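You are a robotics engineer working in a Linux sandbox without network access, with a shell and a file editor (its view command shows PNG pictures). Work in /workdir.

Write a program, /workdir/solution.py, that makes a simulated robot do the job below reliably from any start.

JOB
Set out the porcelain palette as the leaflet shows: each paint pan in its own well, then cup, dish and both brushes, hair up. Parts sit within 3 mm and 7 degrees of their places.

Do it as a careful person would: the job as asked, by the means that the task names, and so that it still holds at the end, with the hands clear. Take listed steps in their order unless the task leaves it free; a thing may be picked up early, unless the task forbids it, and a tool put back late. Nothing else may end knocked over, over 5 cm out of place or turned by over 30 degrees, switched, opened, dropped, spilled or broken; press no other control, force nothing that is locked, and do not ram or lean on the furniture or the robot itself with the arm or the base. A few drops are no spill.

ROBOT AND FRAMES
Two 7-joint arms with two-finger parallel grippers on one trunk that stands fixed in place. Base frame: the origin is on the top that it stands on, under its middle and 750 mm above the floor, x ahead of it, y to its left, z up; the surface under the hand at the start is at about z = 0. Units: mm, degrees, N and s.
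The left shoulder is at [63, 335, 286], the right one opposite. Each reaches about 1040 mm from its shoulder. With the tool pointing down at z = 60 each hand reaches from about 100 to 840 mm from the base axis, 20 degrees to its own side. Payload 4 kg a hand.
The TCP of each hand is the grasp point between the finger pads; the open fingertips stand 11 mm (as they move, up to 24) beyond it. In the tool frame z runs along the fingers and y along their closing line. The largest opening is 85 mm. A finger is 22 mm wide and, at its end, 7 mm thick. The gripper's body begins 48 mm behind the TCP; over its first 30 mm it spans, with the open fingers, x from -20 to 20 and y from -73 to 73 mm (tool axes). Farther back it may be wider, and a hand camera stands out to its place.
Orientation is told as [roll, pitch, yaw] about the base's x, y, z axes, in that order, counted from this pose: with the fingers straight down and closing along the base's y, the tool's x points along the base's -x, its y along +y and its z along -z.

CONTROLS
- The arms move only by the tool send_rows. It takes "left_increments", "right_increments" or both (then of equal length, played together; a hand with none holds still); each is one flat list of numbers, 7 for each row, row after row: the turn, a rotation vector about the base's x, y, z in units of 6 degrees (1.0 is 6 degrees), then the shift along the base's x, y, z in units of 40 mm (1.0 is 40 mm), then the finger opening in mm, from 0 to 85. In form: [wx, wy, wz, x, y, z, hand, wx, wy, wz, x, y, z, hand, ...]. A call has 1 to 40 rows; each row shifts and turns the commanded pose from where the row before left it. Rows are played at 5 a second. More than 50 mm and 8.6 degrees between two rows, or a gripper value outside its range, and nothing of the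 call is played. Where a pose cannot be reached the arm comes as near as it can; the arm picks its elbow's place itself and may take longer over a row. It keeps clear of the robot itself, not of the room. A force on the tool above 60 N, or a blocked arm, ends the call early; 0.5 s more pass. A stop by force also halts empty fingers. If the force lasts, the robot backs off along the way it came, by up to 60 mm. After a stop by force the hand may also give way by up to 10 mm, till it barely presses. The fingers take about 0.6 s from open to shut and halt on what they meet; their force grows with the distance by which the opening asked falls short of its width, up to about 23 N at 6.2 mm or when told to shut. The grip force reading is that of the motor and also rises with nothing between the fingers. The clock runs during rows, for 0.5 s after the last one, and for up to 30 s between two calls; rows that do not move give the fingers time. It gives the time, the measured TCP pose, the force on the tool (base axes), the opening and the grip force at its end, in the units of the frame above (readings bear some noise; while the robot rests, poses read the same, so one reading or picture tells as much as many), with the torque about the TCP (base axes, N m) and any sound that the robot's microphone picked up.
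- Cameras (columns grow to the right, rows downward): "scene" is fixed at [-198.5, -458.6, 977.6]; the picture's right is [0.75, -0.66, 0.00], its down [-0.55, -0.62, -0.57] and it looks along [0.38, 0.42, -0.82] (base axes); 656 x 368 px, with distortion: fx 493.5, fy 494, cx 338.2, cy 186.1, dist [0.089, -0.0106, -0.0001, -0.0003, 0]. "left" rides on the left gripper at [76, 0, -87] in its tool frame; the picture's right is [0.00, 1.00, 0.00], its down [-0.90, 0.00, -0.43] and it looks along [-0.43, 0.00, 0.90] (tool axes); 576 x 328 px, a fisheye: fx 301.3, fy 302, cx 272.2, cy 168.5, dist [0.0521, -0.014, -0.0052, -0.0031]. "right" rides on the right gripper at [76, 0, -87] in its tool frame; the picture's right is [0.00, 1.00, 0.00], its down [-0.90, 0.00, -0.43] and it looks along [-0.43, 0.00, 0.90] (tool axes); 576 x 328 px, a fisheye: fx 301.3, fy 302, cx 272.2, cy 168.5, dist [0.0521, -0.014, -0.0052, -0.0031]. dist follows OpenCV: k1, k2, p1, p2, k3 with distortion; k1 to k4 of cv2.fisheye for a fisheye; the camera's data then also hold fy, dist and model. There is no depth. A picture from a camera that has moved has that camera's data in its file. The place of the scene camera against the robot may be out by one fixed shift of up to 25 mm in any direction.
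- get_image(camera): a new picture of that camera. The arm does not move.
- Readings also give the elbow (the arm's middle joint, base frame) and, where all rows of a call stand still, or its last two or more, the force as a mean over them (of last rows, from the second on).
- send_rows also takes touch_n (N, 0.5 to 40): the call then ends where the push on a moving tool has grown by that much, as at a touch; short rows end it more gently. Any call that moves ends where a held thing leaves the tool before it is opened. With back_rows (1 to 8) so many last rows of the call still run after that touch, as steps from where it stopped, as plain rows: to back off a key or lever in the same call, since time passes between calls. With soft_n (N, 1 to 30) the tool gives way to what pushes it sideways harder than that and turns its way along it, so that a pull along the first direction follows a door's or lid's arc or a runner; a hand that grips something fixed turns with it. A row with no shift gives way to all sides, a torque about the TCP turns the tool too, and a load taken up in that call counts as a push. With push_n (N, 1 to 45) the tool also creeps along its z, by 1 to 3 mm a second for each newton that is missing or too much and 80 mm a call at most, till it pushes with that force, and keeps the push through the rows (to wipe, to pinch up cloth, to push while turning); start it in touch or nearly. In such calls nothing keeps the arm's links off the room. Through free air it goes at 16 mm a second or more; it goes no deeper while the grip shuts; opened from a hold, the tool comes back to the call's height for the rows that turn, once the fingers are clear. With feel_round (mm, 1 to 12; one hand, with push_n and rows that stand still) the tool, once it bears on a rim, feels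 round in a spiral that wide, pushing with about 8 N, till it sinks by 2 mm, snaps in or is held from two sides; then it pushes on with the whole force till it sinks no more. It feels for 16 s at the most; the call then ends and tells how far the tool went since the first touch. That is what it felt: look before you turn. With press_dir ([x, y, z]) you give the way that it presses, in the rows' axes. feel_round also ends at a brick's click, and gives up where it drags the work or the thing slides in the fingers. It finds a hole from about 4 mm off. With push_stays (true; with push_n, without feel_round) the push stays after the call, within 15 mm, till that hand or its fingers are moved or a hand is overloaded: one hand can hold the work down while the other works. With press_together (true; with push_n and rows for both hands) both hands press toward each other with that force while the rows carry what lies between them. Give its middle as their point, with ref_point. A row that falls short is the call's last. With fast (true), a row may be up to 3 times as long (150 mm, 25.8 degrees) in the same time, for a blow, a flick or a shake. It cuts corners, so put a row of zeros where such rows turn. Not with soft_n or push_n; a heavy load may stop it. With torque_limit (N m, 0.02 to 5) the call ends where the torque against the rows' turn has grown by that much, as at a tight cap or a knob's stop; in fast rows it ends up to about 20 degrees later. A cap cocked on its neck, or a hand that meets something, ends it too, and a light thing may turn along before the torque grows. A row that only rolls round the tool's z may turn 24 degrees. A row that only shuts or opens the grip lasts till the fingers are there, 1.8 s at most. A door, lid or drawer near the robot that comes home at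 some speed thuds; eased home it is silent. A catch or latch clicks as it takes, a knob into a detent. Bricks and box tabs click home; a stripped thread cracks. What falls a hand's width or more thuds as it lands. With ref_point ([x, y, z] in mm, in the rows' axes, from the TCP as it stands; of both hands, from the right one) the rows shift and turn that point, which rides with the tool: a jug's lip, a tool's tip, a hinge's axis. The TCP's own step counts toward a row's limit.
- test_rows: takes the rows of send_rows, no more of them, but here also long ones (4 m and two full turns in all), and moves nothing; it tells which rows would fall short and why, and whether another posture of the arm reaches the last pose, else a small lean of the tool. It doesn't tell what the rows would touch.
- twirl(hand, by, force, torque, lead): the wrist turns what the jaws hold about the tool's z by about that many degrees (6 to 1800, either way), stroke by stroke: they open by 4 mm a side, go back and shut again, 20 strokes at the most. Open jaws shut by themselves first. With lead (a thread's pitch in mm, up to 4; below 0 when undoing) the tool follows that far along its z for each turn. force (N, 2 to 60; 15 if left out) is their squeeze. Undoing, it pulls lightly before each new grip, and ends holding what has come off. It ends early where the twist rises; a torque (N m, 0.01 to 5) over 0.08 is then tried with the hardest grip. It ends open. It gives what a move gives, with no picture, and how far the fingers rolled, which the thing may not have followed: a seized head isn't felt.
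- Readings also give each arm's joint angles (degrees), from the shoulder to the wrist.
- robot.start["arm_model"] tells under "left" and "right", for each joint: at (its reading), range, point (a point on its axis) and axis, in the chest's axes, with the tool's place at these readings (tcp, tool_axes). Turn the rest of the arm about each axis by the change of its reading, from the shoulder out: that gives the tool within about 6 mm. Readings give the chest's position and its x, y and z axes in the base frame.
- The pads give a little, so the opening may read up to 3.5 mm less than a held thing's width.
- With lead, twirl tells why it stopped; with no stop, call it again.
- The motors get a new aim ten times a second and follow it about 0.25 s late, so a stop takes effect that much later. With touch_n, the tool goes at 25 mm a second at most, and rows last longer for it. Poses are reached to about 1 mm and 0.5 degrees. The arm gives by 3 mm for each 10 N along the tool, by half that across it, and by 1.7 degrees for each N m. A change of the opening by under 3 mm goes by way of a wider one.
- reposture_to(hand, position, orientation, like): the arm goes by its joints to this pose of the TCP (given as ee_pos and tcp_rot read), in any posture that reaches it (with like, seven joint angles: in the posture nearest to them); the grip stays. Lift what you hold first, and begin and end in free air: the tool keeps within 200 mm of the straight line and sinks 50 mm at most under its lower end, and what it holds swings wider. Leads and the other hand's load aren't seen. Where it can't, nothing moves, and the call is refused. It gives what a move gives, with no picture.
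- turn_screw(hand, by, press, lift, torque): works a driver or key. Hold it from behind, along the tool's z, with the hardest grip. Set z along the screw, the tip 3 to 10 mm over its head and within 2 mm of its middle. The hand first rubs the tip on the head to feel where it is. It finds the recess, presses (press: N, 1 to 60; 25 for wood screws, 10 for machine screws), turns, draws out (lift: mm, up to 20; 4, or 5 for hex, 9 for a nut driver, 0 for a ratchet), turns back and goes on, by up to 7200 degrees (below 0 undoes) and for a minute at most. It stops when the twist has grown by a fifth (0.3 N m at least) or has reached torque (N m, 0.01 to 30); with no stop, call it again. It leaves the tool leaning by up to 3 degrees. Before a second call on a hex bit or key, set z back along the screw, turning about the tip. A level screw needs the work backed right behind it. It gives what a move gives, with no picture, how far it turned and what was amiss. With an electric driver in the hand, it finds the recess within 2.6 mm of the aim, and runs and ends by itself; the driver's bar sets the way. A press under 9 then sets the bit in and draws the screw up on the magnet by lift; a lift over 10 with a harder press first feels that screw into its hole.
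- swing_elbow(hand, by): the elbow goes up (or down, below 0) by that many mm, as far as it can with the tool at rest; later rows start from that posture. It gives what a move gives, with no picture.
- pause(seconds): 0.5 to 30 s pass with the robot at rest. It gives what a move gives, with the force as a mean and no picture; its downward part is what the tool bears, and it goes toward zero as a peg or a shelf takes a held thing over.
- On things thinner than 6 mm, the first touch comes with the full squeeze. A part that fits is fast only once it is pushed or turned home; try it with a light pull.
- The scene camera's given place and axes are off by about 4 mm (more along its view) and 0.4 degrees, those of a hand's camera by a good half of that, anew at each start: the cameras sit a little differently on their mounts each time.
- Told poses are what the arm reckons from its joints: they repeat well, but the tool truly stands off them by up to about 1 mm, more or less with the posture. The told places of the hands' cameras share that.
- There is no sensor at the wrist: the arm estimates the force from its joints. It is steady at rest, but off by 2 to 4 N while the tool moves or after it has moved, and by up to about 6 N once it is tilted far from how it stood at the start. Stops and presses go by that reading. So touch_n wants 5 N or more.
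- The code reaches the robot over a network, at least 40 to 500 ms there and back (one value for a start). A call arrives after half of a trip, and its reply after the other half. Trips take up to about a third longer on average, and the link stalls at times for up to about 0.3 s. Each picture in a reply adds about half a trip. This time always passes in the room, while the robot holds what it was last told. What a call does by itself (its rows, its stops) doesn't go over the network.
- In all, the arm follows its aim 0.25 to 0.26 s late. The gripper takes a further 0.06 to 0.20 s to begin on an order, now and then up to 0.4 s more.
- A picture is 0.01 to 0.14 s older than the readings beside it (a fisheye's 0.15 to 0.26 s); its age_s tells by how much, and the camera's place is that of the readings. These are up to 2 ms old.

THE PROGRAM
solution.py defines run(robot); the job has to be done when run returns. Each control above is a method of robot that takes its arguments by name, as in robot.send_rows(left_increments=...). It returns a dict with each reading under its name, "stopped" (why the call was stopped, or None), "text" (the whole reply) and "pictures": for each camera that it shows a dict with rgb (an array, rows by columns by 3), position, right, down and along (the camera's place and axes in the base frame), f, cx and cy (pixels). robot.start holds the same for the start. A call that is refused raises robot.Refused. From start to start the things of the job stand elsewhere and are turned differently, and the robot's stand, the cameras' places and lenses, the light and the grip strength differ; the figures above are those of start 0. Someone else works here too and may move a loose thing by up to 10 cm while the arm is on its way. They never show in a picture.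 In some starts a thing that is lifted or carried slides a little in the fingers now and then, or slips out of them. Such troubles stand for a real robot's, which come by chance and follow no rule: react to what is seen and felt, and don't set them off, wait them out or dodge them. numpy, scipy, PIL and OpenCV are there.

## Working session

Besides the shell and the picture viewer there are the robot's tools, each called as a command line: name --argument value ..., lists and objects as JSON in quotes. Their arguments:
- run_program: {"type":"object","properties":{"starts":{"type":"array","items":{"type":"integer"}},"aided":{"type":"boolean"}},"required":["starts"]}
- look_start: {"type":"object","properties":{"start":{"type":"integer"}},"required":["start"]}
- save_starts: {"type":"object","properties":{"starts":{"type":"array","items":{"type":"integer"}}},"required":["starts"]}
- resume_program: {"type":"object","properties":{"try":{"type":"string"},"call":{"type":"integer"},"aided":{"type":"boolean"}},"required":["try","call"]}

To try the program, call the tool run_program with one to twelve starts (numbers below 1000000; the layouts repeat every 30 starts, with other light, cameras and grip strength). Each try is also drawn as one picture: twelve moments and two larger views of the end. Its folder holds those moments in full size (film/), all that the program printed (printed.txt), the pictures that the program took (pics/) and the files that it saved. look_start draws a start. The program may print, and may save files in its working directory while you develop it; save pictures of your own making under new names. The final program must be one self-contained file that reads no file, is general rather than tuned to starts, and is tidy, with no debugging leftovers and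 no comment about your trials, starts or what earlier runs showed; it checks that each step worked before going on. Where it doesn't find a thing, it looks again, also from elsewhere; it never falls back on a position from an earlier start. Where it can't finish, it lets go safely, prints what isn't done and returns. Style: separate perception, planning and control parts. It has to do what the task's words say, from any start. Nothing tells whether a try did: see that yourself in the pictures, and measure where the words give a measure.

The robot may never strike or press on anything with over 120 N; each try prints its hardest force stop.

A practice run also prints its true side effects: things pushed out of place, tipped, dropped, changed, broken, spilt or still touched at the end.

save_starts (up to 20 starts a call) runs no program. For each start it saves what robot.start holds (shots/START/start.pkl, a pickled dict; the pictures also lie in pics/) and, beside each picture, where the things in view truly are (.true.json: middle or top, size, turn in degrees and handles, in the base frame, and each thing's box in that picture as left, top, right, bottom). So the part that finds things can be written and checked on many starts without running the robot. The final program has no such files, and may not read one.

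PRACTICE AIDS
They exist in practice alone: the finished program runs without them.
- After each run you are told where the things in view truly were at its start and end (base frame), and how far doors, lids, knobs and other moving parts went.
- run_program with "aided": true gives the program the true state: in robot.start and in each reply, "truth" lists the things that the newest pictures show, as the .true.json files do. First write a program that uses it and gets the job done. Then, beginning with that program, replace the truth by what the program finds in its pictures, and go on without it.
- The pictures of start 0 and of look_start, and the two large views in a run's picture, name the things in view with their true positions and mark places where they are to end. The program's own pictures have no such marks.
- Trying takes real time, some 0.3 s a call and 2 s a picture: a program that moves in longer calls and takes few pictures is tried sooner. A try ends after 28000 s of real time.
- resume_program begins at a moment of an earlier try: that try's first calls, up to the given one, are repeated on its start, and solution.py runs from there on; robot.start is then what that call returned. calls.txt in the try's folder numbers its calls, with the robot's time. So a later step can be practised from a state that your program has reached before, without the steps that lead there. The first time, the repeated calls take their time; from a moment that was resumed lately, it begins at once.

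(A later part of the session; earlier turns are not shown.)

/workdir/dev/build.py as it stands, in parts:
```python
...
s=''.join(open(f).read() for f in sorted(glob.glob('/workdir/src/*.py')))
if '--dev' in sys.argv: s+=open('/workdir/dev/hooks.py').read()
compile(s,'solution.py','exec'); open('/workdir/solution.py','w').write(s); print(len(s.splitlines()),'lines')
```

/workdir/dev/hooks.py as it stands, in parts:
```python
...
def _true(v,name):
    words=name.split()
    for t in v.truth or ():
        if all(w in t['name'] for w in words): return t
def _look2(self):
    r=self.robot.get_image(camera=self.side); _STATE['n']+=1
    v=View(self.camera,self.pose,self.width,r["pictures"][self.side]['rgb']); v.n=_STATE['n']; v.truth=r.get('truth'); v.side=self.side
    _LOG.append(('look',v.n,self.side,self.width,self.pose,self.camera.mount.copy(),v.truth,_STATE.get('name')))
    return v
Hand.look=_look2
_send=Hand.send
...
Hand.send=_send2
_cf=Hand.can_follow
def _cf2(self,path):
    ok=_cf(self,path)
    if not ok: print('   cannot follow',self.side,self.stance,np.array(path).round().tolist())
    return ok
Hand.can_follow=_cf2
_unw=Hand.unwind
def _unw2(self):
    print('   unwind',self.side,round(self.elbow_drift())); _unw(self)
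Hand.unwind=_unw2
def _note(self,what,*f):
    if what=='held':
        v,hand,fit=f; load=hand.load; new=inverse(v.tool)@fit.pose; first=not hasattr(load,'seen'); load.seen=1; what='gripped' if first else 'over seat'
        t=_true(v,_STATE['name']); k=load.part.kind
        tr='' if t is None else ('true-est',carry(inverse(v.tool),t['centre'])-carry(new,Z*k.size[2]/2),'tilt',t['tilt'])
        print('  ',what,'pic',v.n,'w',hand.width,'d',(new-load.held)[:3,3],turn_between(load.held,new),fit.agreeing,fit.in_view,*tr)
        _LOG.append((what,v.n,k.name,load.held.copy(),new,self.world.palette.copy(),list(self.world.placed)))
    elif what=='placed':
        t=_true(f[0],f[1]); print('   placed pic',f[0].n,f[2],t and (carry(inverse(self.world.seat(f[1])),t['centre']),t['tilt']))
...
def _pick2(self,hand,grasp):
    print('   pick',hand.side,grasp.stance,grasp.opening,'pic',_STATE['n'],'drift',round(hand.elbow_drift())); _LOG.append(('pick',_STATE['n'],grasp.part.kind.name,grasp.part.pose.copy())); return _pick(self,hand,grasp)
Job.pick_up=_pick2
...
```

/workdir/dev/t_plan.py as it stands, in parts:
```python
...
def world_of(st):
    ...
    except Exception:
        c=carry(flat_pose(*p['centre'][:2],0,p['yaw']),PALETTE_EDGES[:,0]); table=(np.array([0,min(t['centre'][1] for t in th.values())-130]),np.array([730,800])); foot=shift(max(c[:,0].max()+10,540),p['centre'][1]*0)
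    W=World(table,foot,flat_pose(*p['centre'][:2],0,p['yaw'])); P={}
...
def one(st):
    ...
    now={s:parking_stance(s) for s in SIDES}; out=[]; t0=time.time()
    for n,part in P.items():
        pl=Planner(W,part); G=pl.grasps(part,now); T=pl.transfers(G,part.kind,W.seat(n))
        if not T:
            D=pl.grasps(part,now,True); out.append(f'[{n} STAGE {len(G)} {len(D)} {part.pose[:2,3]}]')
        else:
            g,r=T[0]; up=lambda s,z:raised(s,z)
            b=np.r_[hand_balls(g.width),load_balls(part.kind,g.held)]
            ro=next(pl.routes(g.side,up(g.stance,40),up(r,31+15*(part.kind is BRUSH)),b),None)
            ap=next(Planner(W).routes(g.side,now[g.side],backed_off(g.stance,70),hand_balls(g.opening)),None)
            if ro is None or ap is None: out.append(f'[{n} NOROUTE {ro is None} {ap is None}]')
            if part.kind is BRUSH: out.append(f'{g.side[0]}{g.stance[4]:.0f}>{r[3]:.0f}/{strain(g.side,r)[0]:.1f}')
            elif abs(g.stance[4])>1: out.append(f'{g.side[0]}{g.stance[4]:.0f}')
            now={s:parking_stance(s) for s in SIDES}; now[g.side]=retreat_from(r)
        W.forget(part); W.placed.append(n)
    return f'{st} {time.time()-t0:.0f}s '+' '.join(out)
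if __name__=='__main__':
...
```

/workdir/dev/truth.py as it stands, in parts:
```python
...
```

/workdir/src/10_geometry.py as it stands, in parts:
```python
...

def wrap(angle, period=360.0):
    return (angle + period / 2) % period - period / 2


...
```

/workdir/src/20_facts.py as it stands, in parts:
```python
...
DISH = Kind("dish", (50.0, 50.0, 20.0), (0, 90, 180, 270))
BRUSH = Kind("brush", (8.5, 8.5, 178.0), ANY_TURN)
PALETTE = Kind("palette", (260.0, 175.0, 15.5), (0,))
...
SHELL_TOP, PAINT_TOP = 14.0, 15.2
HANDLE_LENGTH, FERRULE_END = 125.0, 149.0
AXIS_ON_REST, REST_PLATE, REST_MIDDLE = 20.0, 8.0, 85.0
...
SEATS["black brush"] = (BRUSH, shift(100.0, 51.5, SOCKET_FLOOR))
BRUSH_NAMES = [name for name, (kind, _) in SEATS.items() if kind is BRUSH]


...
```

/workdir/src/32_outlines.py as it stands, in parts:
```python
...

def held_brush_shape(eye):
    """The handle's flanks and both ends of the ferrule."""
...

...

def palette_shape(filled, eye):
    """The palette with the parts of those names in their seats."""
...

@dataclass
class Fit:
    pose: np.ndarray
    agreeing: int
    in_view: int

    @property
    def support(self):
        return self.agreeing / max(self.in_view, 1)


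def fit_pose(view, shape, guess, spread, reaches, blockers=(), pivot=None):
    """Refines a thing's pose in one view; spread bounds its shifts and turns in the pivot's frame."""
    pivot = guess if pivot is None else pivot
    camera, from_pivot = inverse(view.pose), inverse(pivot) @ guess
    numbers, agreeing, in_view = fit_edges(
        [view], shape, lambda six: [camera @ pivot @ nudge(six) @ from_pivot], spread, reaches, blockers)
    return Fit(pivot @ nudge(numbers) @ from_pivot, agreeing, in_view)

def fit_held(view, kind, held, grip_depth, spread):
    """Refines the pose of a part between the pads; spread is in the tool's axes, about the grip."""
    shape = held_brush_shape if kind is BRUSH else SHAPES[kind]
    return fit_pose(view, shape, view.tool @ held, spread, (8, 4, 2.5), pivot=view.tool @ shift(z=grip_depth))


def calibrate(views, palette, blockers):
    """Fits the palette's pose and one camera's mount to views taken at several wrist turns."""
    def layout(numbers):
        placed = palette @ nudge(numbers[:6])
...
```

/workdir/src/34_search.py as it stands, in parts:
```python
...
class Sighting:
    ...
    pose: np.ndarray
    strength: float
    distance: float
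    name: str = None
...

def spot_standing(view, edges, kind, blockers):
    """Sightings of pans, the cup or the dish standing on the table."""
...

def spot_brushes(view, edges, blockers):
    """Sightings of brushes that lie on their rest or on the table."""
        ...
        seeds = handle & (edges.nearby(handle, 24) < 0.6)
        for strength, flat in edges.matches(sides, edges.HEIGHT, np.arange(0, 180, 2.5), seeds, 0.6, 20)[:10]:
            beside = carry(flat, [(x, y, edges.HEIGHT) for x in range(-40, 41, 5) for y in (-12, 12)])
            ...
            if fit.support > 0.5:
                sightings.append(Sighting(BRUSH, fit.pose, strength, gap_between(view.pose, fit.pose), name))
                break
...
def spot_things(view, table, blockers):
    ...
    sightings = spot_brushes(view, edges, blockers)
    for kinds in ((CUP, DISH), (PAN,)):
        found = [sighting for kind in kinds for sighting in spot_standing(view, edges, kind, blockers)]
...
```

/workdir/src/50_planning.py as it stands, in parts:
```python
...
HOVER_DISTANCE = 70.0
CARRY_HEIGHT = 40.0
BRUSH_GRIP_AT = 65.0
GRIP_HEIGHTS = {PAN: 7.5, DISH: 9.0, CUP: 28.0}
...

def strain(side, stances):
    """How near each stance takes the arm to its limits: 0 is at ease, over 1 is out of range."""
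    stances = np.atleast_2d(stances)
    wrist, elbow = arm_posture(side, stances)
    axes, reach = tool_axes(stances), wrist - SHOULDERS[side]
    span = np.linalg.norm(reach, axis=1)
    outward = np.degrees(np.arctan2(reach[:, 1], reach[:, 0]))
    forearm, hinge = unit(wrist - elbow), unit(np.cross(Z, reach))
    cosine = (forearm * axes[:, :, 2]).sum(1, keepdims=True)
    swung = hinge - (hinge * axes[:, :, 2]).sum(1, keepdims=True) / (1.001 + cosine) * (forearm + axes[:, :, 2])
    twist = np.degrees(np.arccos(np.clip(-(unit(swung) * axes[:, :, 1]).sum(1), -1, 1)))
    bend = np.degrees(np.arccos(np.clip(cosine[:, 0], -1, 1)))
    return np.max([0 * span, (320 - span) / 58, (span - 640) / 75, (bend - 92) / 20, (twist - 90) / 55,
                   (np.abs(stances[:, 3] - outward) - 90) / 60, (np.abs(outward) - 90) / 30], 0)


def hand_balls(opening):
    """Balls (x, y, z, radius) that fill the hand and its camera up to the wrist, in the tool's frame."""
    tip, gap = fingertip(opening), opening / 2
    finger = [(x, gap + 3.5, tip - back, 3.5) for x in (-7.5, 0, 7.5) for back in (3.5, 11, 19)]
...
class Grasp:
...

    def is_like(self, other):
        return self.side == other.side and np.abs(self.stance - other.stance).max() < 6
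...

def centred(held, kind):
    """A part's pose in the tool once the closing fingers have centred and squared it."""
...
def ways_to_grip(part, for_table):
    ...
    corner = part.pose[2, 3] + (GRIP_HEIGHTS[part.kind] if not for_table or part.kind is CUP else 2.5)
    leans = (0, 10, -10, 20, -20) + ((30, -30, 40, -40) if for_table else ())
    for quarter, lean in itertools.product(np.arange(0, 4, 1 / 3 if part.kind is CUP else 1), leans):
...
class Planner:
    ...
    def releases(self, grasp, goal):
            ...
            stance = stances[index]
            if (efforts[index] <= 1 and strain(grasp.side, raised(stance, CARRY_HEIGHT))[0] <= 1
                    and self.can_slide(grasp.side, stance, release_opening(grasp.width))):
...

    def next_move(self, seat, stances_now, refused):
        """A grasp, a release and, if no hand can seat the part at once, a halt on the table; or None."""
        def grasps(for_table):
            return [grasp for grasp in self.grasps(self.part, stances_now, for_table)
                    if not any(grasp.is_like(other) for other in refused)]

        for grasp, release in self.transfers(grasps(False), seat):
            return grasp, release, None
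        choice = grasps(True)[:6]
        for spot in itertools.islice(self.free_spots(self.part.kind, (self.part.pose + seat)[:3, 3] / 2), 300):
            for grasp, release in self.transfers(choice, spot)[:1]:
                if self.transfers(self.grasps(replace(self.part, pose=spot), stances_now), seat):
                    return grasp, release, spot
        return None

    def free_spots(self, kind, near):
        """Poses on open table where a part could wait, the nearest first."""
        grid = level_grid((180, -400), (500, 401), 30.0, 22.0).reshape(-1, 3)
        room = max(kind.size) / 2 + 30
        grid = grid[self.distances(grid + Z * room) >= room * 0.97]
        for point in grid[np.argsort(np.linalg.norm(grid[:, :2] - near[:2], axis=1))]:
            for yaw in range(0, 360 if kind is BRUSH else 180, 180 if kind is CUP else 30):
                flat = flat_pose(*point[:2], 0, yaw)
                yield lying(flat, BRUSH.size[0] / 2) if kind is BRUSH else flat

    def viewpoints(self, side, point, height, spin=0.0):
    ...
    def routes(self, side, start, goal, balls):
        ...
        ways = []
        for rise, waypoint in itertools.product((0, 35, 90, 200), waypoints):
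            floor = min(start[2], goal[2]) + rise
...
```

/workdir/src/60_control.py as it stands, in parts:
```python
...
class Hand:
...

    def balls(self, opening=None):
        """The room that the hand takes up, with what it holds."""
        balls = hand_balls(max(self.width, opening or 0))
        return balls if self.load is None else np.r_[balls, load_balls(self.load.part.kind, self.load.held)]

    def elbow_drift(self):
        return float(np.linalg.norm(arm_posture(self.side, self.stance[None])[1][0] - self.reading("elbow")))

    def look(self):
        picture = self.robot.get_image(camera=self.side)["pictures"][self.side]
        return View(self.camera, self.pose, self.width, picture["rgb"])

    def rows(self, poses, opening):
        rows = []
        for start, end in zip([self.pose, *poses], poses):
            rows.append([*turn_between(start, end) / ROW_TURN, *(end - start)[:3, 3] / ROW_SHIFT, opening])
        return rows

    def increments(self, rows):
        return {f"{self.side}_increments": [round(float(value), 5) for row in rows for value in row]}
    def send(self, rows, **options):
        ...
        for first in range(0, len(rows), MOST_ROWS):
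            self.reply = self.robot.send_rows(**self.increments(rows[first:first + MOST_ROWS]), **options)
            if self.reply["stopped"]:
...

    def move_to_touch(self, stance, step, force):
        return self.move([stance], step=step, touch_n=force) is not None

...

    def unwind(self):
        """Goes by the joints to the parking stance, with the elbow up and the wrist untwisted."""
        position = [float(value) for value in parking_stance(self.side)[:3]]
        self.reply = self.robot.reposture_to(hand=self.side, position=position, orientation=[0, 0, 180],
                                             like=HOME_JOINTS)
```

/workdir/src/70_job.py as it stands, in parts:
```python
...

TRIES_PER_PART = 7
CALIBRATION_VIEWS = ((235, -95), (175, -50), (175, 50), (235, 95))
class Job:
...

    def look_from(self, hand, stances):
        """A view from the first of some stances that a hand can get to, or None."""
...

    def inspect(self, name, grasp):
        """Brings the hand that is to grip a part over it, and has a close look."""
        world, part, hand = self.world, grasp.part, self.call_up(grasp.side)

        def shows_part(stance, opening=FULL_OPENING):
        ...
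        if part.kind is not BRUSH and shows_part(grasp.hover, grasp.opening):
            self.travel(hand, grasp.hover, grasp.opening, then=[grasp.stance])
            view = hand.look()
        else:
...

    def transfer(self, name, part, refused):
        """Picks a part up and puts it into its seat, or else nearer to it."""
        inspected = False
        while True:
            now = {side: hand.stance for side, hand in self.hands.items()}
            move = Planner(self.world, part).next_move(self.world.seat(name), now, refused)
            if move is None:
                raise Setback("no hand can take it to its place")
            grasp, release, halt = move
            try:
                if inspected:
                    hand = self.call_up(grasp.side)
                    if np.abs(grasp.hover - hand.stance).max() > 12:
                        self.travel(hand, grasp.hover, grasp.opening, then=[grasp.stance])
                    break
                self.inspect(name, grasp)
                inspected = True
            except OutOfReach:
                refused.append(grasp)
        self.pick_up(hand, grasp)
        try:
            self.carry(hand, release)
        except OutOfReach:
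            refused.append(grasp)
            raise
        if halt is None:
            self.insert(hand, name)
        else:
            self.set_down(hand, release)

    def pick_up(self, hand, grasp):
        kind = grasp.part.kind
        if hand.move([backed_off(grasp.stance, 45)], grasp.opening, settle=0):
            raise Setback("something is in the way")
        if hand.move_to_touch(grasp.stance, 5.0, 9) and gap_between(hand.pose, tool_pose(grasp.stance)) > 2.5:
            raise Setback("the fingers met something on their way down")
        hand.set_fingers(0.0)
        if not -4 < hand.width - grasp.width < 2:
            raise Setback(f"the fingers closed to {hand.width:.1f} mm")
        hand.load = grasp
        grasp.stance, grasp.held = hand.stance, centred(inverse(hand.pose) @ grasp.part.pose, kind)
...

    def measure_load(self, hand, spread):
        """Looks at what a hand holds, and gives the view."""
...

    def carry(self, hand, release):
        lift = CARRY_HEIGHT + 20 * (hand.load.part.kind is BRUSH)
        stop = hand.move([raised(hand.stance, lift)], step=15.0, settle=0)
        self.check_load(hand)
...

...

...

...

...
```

```bash
cd /workdir && cat > dev/t_x.py <<'E'
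from lib import *
def signed_angles(a,b,axis): return np.degrees(np.arctan2((np.cross(a,b)*axis).sum(-1),(a*b).sum(-1)))
def wj(side,st):
    st=np.atleast_2d(np.array(st,float)); wrist,elbow=arm_posture(side,st); axes=tool_axes(st); t=axes[:,:,2]
    f,h=unit(wrist-elbow),unit(np.cross(Z,wrist-SHOULDERS[side])); b=unit(np.cross(f,t))
    return signed_angles(h,b,f),signed_angles(f,t,b),signed_angles(b,axes[:,:,1],t),signed_angles(b,-axes[:,:,1],t)
for st in [(407,-35,230,0,60),(345,-37,265,0,60),(269,80,231,-15,68),(406,-186,230,-30,60),(452,-253,140,20,-22),(311,-525,140,-5,-30)]: print(st,np.array(wj('right',st)).ravel())
E
python3 dev/t_x.py
```

```text
(407, -35, 230, 0, 60) [-89.44  56.78 -29.18 150.82]
(345, -37, 265, 0, 60) [-75.66  63.17 -36.13 143.87]
(269, 80, 231, -15, 68) [-58.76  86.49 -35.65 144.35]
(406, -186, 230, -30, 60) [-69.95  66.   -26.72 153.28]
(452, -253, 140, 20, -22) [ -2.67  75.14 174.29  -5.71]
(311, -525, 140, -5, -30) [-11.44  72.55 163.98 -16.02]
```

```bash
cd /workdir && python3 - <<'E'
def edit(p,*pairs):
    s=open(p).read()
    for a,b in pairs:
        if isinstance(a,tuple):
            i=s.index(a[0]); j=s.index(a[1],i) if a[1] else len(s); s=s[:i]+b+s[j:]
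        else:
            assert s.count(a)==1,(p,a,s.count(a)); s=s.replace(a,b)
    open(p,'w').write(s)
open('dev/ed.py','w').write('''def edit(p,*pairs):
    p='/workdir/'+p; s=open(p).read()
    for a,b in pairs:
        if isinstance(a,tuple):
            i=s.index(a[0]); j=s.index(a[1],i) if a[1] else len(s); s=s[:i]+b+s[j:]
        else:
            assert s.count(a)==1,(p,a,s.count(a)); s=s.replace(a,b)
    open(p,'w').write(s)
''')
edit('src/10_geometry.py',('''def wrap(angle''','''def signed_angles(first, second, axis):
    return np.degrees(np.arctan2((np.cross(first, second) * axis).sum(-1), (first * second).sum(-1)))


def wrap(angle'''))
edit('src/20_facts.py',('(8.5, 8.5, 178.0)','(8.0, 8.0, 178.0)'),('125.0, 149.0','124.6, 148.0'),
 ('''BRUSH_NAMES = [name for name, (kind, _) in SEATS.items() if kind is BRUSH]
''','''BRUSH_NAMES = ["red brush", "black brush"]
STAGES = (PAN_NAMES, ["cup"], ["dish"], BRUSH_NAMES)
'''))
edit('src/32_outlines.py',(('def held_brush_shape','def palette_shape'),'''def ferrule_shape(eye):
    """Both ends of a brush's ferrule, which show clearly even between the fingers."""
    return [(across_brush(eye, HANDLE_LENGTH, 4.25, Z), HANDLE_CORE),
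            (across_brush(eye, FERRULE_END, 4.25, -Z), HAIR_CORE)]


def brush_shape(eye):
    aside, radius = unit(np.cross(Z, eye)), BRUSH.size[0] / 2
    edges = [(point + sign * radius * aside, Z, sign * aside) for point in HANDLE_CORE for sign in (1, -1)]
    edges += list(across_brush(eye, 0.0, 2.0 * np.sign(eye[2]), -Z))
    return [(np.array(edges), HANDLE_CORE), *ferrule_shape(eye)]


'''),
(('def fit_held','def calibrate'),'''def fit_held(view, kind, held, grip_depth, spread):
    """Refines the pose of a part between the pads; spread is in the tool's axes, about the grip."""
    shape, pivot = ferrule_shape if kind is BRUSH else SHAPES[kind], view.tool @ shift(z=grip_depth)
    near = fit_pose(view, shape, view.tool @ held, spread, (8, 4, 2.5), pivot=pivot)
    far = fit_pose(view, shape, view.tool @ held, 3 * np.array(spread), (30, 18, 10, 5, 2.5), pivot=pivot)
    return far if far.support > near.support + 0.15 else near


'''))
edit('src/34_search.py',
(('def spot_standing','def spot_brushes'),'''def sight_standing(view, kind, guess, strength, blockers):
    """The sighting of a pan, the cup or the dish on the table, if a closer check bears a guess out."""
    bare, table_colour = table_around(view, kind, guess, blockers)
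    if bare < 0.5 or not shows_whole(view, kind, guess, blockers):
        return None
    distance = gap_between(view.pose, guess)
    reach = 900 / distance + 1
    fit = fit_pose(view, SHAPES[kind], guess, FLAT_SPREAD, (reach, reach / 2 + 1, 2), blockers)
    if strength + fit.support < 1.1:
        return None
    pose = fit.pose if gap_between(fit.pose, guess) < 5 else guess
    if kind is not PAN:
        return Sighting(kind, pose, distance, kind.name)
    paint = np.median(view.colours(carry(pose, PAINT_CORE)), 0)
    return Sighting(kind, pose, distance, misfits=paint_misfits(paint, table_colour))


'''),
('    strength: float\n',''),
('for strength, flat in edges.matches(sides','for _, flat in edges.matches(sides'),
('Sighting(BRUSH, fit.pose, strength, gap','Sighting(BRUSH, fit.pose, gap'),
(('    for kinds in ((CUP, DISH), (PAN,)):',None),'''    taken = [BRUSH.box(sighting.pose, 6) for sighting in sightings]
    for kinds in ((CUP, DISH), (PAN,)):
        candidates = [(*candidate, kind) for kind in kinds for candidate in standing_candidates(edges, kind)]
        for strength, guess, kind in sorted(candidates, key=lambda candidate: -candidate[0]):
            if any(box.hides(view.eye, carry(guess, Z * (kind.size[2] - 1))) for box in taken):
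                continue
            sighting = sight_standing(view, kind, guess, strength, blockers)
            sightings += [sighting] if sighting else []
            if sighting or strength > 0.7:
                taken.append(kind.box(guess, 6))
    return sightings


'''))
edit('src/50_planning.py',
('CARRY_HEIGHT = 40.0\n','LIFT, WAITING_HEIGHT = 30.0, 50.0\n'),
(('def strain','def hand_balls'),'''def strain(side, stances):
    """How near each stance takes the arm to its limits: 0 is at ease, over 1 is out of range."""
    stances = np.atleast_2d(stances)
    wrist, elbow = arm_posture(side, stances)
    _, closing, fingers = tool_axes(stances).transpose(2, 0, 1)
    reach, forearm = wrist - SHOULDERS[side], unit(wrist - elbow)
    span = np.linalg.norm(reach, axis=1)
    outward = signed_angles(X, reach * (1, 1, 0), Z)
    hinge = unit(np.cross(forearm, fingers))
    bend = signed_angles(forearm, fingers, hinge)
    forearm_roll = signed_angles(unit(np.cross(Z, reach)), hinge, forearm)
    hand_roll = signed_angles(hinge, -closing, fingers)
    return np.max([0 * span, (320 - span) / 58, (span - 640) / 75, (bend - 92) / 20,
                   (np.abs(hand_roll) * np.minimum(bend / 25, 1) - 115) / 50,
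                   (np.abs(wrap(forearm_roll + hand_roll)) - 90) / 55,
                   (np.abs(stances[:, 3] - outward) - 90) / 60, (np.abs(outward) - 90) / 30], 0)


'''),
('''    def is_like(self''','''    @property
    def balls(self):
        return np.r_[hand_balls(self.width), load_balls(self.part.kind, self.held)]

    def waiting(self, release):
        """The stance over a release at which the part is clear of the palette and is looked at."""
        above = raised(release, WAITING_HEIGHT - (tool_pose(release) @ self.held)[2, 3])
        upright_brush = self.part.kind is BRUSH and (tool_pose(release) @ self.held)[2, 2] > 0.9
        return backed_off(raised(above, 4), 60) if upright_brush else above

    def is_like(self'''),
('((30, -30, 40, -40) if for_table else ())','((25, -25, 30, -30, 35, -35, 40, -40, 50) if for_table else ())'),
('strain(grasp.side, raised(stance, CARRY_HEIGHT))[0] <= 1','strain(grasp.side, grasp.waiting(stance))[0] <= 1'),
('itertools.product((0, 35, 90, 200), waypoints)','itertools.product((0, 30, 70, 130, 200), waypoints)'),
(('    def next_move','    def free_spots'),'''    def next_move(self, seat, stances_now, refused):
        """The easiest move that seats the part, or else one to a halt on the table; or None."""
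        def grasps(for_table):
            return [grasp for grasp in self.grasps(self.part, stances_now, for_table)
                    if not any(grasp.is_like(other) for other in refused)]

        for grasp, release in self.transfers(grasps(False), seat):
            if course := self.course(grasp, release):
                return Move(grasp, release, course, seats=True)
        choice = grasps(True)[:6]
        for spot in itertools.islice(self.free_spots(self.part.kind, (self.part.pose + seat)[:3, 3] / 2), 300):
            for grasp, release in self.transfers(choice, spot)[:1]:
                if (self.transfers(self.grasps(replace(self.part, pose=spot), stances_now), seat)
                        and (course := self.course(grasp, release))):
                    return Move(grasp, release, course, seats=False)
        return None

    def course(self, grasp, release):
        """All stances from a grasp's hover to the retreat from a release, or None if there is no route."""
        lifted = raised(grasp.stance, LIFT)
        route = next(self.routes(grasp.side, lifted, grasp.waiting(release), grasp.balls), None)
        return route and [grasp.stance, lifted, *route, raised(release, LIFT), release,
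                          backed_off(release, HOVER_DISTANCE)]

'''),
('''def centred(held''','''@dataclass
class Move:
    """A part's way from a grasp to a release, either in its seat or at a halt on the table."""
    grasp: Grasp
    release: np.ndarray
    course: list
    seats: bool


def centred(held'''))
edit('src/60_control.py',
(('    def balls(self','    def look(self'),'''    def balls(self, opening=None):
        """The room that the hand takes up, with what it holds."""
        return hand_balls(max(self.width, opening or 0)) if self.load is None else self.load.balls

    def is_parked(self):
        return np.abs(self.stance - parking_stance(self.side)).max() < 5

    def is_wound_up(self):
        """Whether the arm's own choices have taken it far from the posture that is planned with."""
        upright_elbow = arm_posture(self.side, self.stance[None])[1][0]
        return abs(self.reading("joint angles")[2]) > 55 or np.linalg.norm(upright_elbow - self.reading("elbow")) > 130

    def command(self, control, **arguments):
        try:
            self.reply = control(**arguments)
        except self.robot.Refused as refusal:
            raise OutOfReach(f"the {self.side} arm refused: {refusal}") from None

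'''),
('self.reply = self.robot.send_rows(**self','self.command(self.robot.send_rows, **self'),
('''    def move_to_touch(self, stance, step, force):
        return self.move([stance], step=step, touch_n=force) is not None''','''    def move_to_touch(self, path, step, force):
        return self.move(path, step=step, touch_n=force) is not None'''),
(('    def unwind',None),'''    def unwind(self):
        """Goes by the joints, a little at a time, to the parking stance in the planned posture."""
        position = [float(value) for value in parking_stance(self.side)[:3]]
        joints = np.array(self.reading("joint angles"), float)
        for like in np.linspace(joints, HOME_JOINTS, 2 + int(abs(joints[2]) / 60))[1:]:
            self.command(self.robot.reposture_to, hand=self.side, position=position, orientation=[0, 0, 180],
                         like=[round(float(angle), 1) for angle in like])


'''))
edit('src/70_job.py',
(('TRIES_PER_PART','    def look_from'),'''TRIES_PER_PART, ROUNDS_PER_STAGE = 6, 2
CALIBRATION_VIEWS = ((235, -95), (175, -50), (175, 50), (235, 95))


class Job:
    def __init__(self, robot):
        self.hands = {side: Hand(robot, side) for side in SIDES}
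        self.world = None
        self.last_seen = {}

    def carry_out(self):
        try:
            self.get_ready()
            for stage in STAGES:
                for name in stage * ROUNDS_PER_STAGE:
                    if name not in self.world.placed:
                        self.set_out(name)
        except Setback as setback:
            print(f"Giving up: {setback}")
        self.stand_down()

    def stand_down(self):
        """Gets the hands clear and tells what is done."""
        for hand in self.hands.values() if self.world else ():
            try:
                self.park(hand)
            except Setback as setback:
                print(f"Not parked: {setback}")
        undone = [name for name in SEATS if self.world is None or name not in self.world.placed]
        print(f"Not done: {', '.join(undone)}" if undone else "The palette is set out.")

    # Moving about

    def park(self, hand):
        """Takes a hand out of the way; if no route will do, straight up and then by the joints."""
        if not hand.is_parked() and not self.take_route(hand, parking_stance(hand.side)):
            hand.move([raised(hand.stance, max(300 - hand.stance[2], 0))], step=25.0)
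        if hand.load is None and (hand.is_wound_up() or not hand.is_parked()):
            hand.unwind()

    def call_up(self, side):
        """Gives one hand the table to itself."""
        for hand in self.hands.values():
            if hand.side != side or (hand.load is None and hand.is_wound_up()):
                self.park(hand)
        return self.hands[side]

    def take_route(self, hand, goal, opening=None, then=()):
        """Takes a hand to a stance, if there is a clear route from which it can go on to further stances."""
        planner = Planner(self.world, hand.load and hand.load.part)
        for path in itertools.islice(planner.routes(hand.side, hand.stance, goal, hand.balls(opening)), 0, 12, 4):
            if hand.can_follow([*path, *then]):
                stop = hand.move(path, opening, step=40.0 if hand.load is None else 24.0)
                self.check_load(hand)
                if stop or gap_between(hand.pose, tool_pose(goal)) > 5:
                    raise Setback(f"the {hand.side} hand was held up on its way: {stop}")
                return True
        return False

    def travel(self, hand, goal, opening=None, then=()):
        """Takes a hand to a stance, if need be by way of its parking stance."""
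        if self.take_route(hand, goal, opening, then):
            return
        if hand.load is None and not hand.is_parked():
            self.park(hand)
            if self.take_route(hand, goal, opening, then):
                return
        raise OutOfReach(f"the {hand.side} hand has no way there")

'''),
('''    def inspect(self, name, grasp):''','''    def inspect(self, name, move):'''),
('''        world, part, hand = self.world, grasp.part, self.call_up(grasp.side)
''','''        world, grasp = self.world, move.grasp
        part, hand = grasp.part, self.call_up(grasp.side)
'''),
('''            self.travel(hand, grasp.hover, grasp.opening, then=[grasp.stance])
            view''','''            self.travel(hand, grasp.hover, grasp.opening, then=move.course)
            view'''),
(('    def transfer(self','    def measure_load'),'''    def transfer(self, name, part, refused):
        """Picks a part up and puts it into its seat, or else nearer to it."""
        move = self.prepare(name, part, refused)
        hand = self.hands[move.grasp.side]
        self.pick_up(hand, move.grasp)
        try:
            self.carry(hand, move.release)
        except OutOfReach:
            refused.append(move.grasp)
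            raise
        if move.seats:
            self.insert(hand, name)
        else:
            self.set_down(hand, move.release)

    def prepare(self, name, part, refused):
        """Inspects a part and has a hand hover over it; gives the move that this hand can make."""
        inspected = False
        while True:
            now = {side: hand.stance for side, hand in self.hands.items()}
            move = Planner(self.world, part).next_move(self.world.seat(name), now, refused)
            if move is None:
                raise Setback("no hand can take it to its place")
            try:
                if not inspected:
                    self.inspect(name, move)
                    inspected = True
                    continue
                hand, hover = self.call_up(move.grasp.side), move.grasp.hover
                if np.abs(hover - hand.stance).max() > 12 or not hand.can_follow([hover, *move.course]):
                    self.travel(hand, hover, move.grasp.opening, then=move.course)
                return move
            except OutOfReach:
                refused.append(move.grasp)

    def pick_up(self, hand, grasp):
        kind = grasp.part.kind
        if hand.move([backed_off(grasp.stance, 45)], grasp.opening, settle=0):
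            raise Setback("something is in the way")
        if hand.move_to_touch([grasp.stance], 5.0, 9) and gap_between(hand.pose, tool_pose(grasp.stance)) > 2.5:
            raise Setback("the fingers met something on their way down")
        hand.set_fingers(0.0)
        if not -4 < hand.width - grasp.width < 2:
            raise Setback(f"the fingers closed to {hand.width:.1f} mm")
        hand.load = grasp
        grasp.stance, grasp.held = hand.stance, centred(inverse(hand.pose) @ grasp.part.pose, kind)
        self.measure_load(hand, (2, 0.2, 0.2, 0.1, 0.1, 0.1))

'''),
(('    def carry(self','    def note'),'''    def carry(self, hand, release):
        stop = hand.move([raised(hand.stance, LIFT)], step=15.0, settle=0)
        self.check_load(hand)
        if stop:
            raise Setback(f"it can't be lifted: {stop}")
        self.travel(hand, hand.load.waiting(release), then=[release])

    def set_down(self, hand, release):
        load = hand.load
        hand.move([raised(release, LIFT), raised(release, 12)], step=15.0, settle=0)
        hand.move_to_touch([raised(release, -4)], 1.5, 6)
        self.check_load(hand)
        pose = hand.pose @ load.held
        load.part.pose = pose if load.part.kind is BRUSH else levelled(pose)
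        self.let_go(hand)

    def let_go(self, hand):
        hand.set_fingers(release_opening(hand.load.width))
        hand.load = None
        stance = hand.stance
        hand.move([backed_off(stance, 12), backed_off(stance, HOVER_DISTANCE)], step=20.0)

    def insert(self, hand, name):
        """Measures a held part against its seat, eases it in, lets it go and checks how it sits."""
        world, load = self.world, hand.load
        kind = load.part.kind
        for _ in range(4):
            view = self.measure_load(hand, (1, 0.3, 0.5, 0.1, 0.5, 0.1) if kind is BRUSH else (2, 0.3, 0.7, 0.1, 2, 0.1))
            palette = world.sight_palette(view, [kind.box(view.tool @ load.held, 2)])
            if palette is None:
                self.relocate_palette(hand)
                self.travel(hand, load.waiting(load.stance_for(world.seat(name), hand.stance)))
                continue
            target = load.stance_for(palette @ SEATS[name][1], hand.stance)
            if self.ease_in(hand, target):
                break
            hand.move([np.r_[hand.stance[:2], target[2] + 45, hand.stance[3:]], load.waiting(target)], step=12.0)
            self.check_load(hand)
        else:
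            raise Setback("it doesn't go into its seat")
        self.let_go(hand)
        world.forget(load.part)
        world.placed.append(name)
        view = hand.look()
        self.note("placed", view, name, world.seating(view, name))

    def ease_in(self, hand, target):
        """Lowers a part into a well, feeling for it if the part meets the rim; tells whether it is in."""
        kind = hand.load.part.kind
        depth = SOCKET_TOP - SOCKET_FLOOR if kind is BRUSH else PALETTE_TOP - WELL_FLOOR
        hand.move([raised(target, 40)], step=15.0, settle=0)
        if not hand.move_to_touch([raised(target, depth + 4)], 5.0, 9):
            hand.move_to_touch([raised(target, -5)], 2.0, 6)
        self.check_load(hand)
        self.note("touch", hand.stance - target)
        if depth / 2 < hand.stance[2] - target[2] < depth + 6:
            hand.feel_for_hole(3.5)
            self.check_load(hand)
            self.note("felt", hand.stance - target, hand.reply["stopped"])
        off = (hand.stance - target)[:3]
        if off[2] > depth / 2 or np.linalg.norm(off[:2]) > 6:
            return False
        if kind is BRUSH and np.linalg.norm(off[:2]) > 0.8:
            hand.move([raised(target, off[2] + 2)], step=1.5, settle=0)
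            hand.move_to_touch([raised(target, -8)], 1.5, 6)
        return True

'''))
edit('dev/hooks.py',
(('_cf=Hand.can_follow','def _note'),'''def _cf2(self,path):
    class R:
        Refused=self.robot.Refused
        def test_rows(_,**k):
            t=real.test_rows(**k)
            if 'every row is in reach' not in t: print('   cannot follow',self.side,self.stance.round(),'to',np.round(path[-1]),len(path),np.round(self.reading('joint angles')),t[:260].replace('\\n',' '))
            return t
    real=self.robot; self.robot=R()
    try: return _cf(self,path)
    finally: self.robot=real
_cf=Hand.can_follow; Hand.can_follow=_cf2
_unw=Hand.unwind
def _unw2(self):
    j=np.round(self.reading('joint angles')); _unw(self); print('   unwind',self.side,j,np.round(self.reading('joint angles')))
Hand.unwind=_unw2
'''),
(",'drift',round(hand.elbow_drift())",",'j3',hand.reading('joint angles')[2]"),
("    return v\nHand.look","""    for t in v.truth or ():
        o=_POS.get(t['name']); _POS[t['name']]=t
        if o and np.linalg.norm(np.subtract(o['centre'],t['centre']))>4 and not all(w in t['name'] for w in _STATE.get('carried','-').split()): print('   MOVED pic',v.n,t['name'],o['centre'],o['yaw'],'->',t['centre'],t['yaw'],t['tilt'])
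    return v
_POS={}
Hand.look"""),
("first=not hasattr(load,'seen');","first=not hasattr(load,'seen'); _STATE['carried']=_STATE['name'];"),
)
edit('dev/brief.py',("'lost',","'lost','MOVED','Giving','Not parked',"))
E
python3 dev/build.py --dev && time python3 dev/t_reg.py 010 | grep -v COLOUR
```

```text
1956 linesmultiprocessing.pool.RemoteTraceback: 
"""
Traceback (most recent call last):
  File "/workdir/dev/t_reg.py", line 36, in one
    if id(s) not in used and not (s.kind is BRUSH and s.name not in T): stats[2]+=1; out.append(f'{d} {n} GHOST {s.kind.name} {s.pose[:2,3].round()} {s.strength:.2f} d {s.distance:.0f}')
                                                                                                                                                      ^^^^^^^^^^
AttributeError: 'Sighting' object has no attribute 'strength'
"""

The above exception was the direct cause of the following exception:

Traceback (most recent call last):
  File "/workdir/dev/t_reg.py", line 40, in <module>
    with Pool(2) as p: R=p.map(one,ds,1)
                         ~~~~~^^^^^^^^^^
AttributeError: 'Sighting' object has no attribute 'strength'

real	1m3.900s
user	1m49.372s
sys	0m5.070s
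```

```bash
cd /workdir && python3 - <<'E'
import sys; sys.path.insert(0,'dev')
from ed import edit
edit('dev/t_plan.py',
("c=carry(flat_pose(*p['centre'][:2],0,p['yaw']),PALETTE_EDGES[:,0])","c=carry(flat_pose(*p['centre'][:2],0,p['yaw']),PALETTE_FOOT[:,0])"),
(("    for n,part in P.items():","    return f'{st} {time"),'''    for n,part in P.items():
        for k in range(3):
            m=Planner(W,part).next_move(W.seat(n),now,[])
            if m is None: out.append(f'[{n} NONE {part.pose[:2,3]}]'); break
            g,r=m.grasp,m.release
            if not m.seats:
                out.append(f'[{n} STAGE {g.side[0]}{g.stance[4]:.0f}]'); part.pose=tool_pose(r)@g.held; continue
            if part.kind is BRUSH: out.append(f'{g.side[0]}{g.stance[4]:.0f}>{r[3]:.0f}/{strain(g.side,r)[0]:.1f}')
            elif abs(g.stance[4])>1: out.append(f'{g.side[0]}{g.stance[4]:.0f}')
            now={s:parking_stance(s) for s in SIDES}; now[g.side]=m.course[-1]; break
        W.forget(part); W.placed.append(n)
        if m and part.kind is BRUSH and next(Planner(W).routes(g.side,m.course[-1],parking_stance(g.side),hand_balls(17)),None) is None: out.append('[NOPARK]')
'''))
E
time python3 dev/t_plan.py
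```

```text
0 2s [black pan STAGE l-35] r-30>-30/0.7 r-30>-15/0.7
1 2s l-20 r-30>0/0.5 r-30>15/0.6
2 2s r-30>-45/0.6 l-30>45/0.6
3 2s r-10 r-20 l10 r-30>-45/0.6 l-22>45/0.6
4 2s l10 r-30>-30/0.7 r-38>-60/0.7
5 2s r10 l20 r-10 r-30>-75/0.9 r-30>120/0.9
6 2s r10 [purple pan STAGE l-35] r-10 l-20 l-10 l-10 l-10 l-10 r-30>-15/0.7 l30>-150/0.0
7 2s l-20 r10 r-30>-15/0.5 r-30>120/0.4
8 2s r-10 r-10 l-10 r-30>-60/0.7 r-30>120/0.8
9 2s l10 l-20 r-30>-60/0.7 r-30>135/0.8
10 2s l-10 l-10 r-30>-15/0.8 r-22>-15/0.9
11 2s l-10 r10 l-10 r-30>-30/0.9 r-30>-45/0.9
12 2s l-10 r-10 l-10 r-45>-45/0.9 [black brush STAGE r-30] l45>-75/0.1
13 2s r-10 l10 r-10 r-20 [red brush STAGE r-30] l-30>-0/0.7 [black brush STAGE r-30] l-30>15/0.8
14 2s r-10 r10 r-30>-60/0.7 l-38>30/0.5
15 2s [orange pan STAGE l-35] l-10 l-10 r-10 l-10 r10 r-38>-30/0.6 r-45>-15/0.7
16 1s r10 r20 r-30>-45/0.6 r-30>120/0.7
17 2s r-20 r10 r-30>-60/0.7 r-30>135/0.7
18 2s [orange pan STAGE r-20] l-20 l-10 r-30>-45/0.5 l-30>60/0.6
19 2s r-30>-75/0.8 r-30>120/0.9
20 2s r-10 r20 r-30>-60/0.7 r-30>135/0.8
21 2s l-20 l10 r-30>-75/0.7 r-30>120/0.7
22 2s r-30>-60/0.7 r-30>135/0.8
23 2s r-10 [grey pan STAGE l-35] l-10 r10 r-30>-45/0.5 l-30>45/0.5
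24 2s l10 l-10 l20 r-30>-60/0.7 r-30>-60/0.6
25 2s r-10 r-30>-60/0.7 r-30>120/0.8
26 1s r10 l10 r-30>-60/0.8 r-30>135/0.9
27 1s l10 l-10 r-30>-30/0.8 r-30>150/0.7
28 2s r20 r10 l-10 l-10 [black pan STAGE l-30] r-10 r-30>-15/0.6 r-45>-15/0.5
29 2s l-20 r-20 r-30>-30/0.7 r-30>-15/0.7
real	0m30.694s
user	0m56.565s
sys	0m0.269s
```

```bash
cd /workdir && sed -i 's/ {s.strength:.2f} d/ d/' dev/t_reg.py && python3 dev/t_reg.py 010 | grep -v COLOUR; python3 dev/build.py --dev
```

```text
010_start10 15 GHOST pan [183. 255.] d 341
010_start11 14 GHOST pan [463. 281.] d 364
010_start3 11 GHOST pan [ 205. -107.] d 365
010_start8 17 GHOST pan [225.  58.] d 267
010_start8 22 GHOST pan [183. 139.] d 304
010_start8 59 MISS black pan 244 slant 41
expected, missed, ghosts, colour [194   1   5  23]
1956 lines
```

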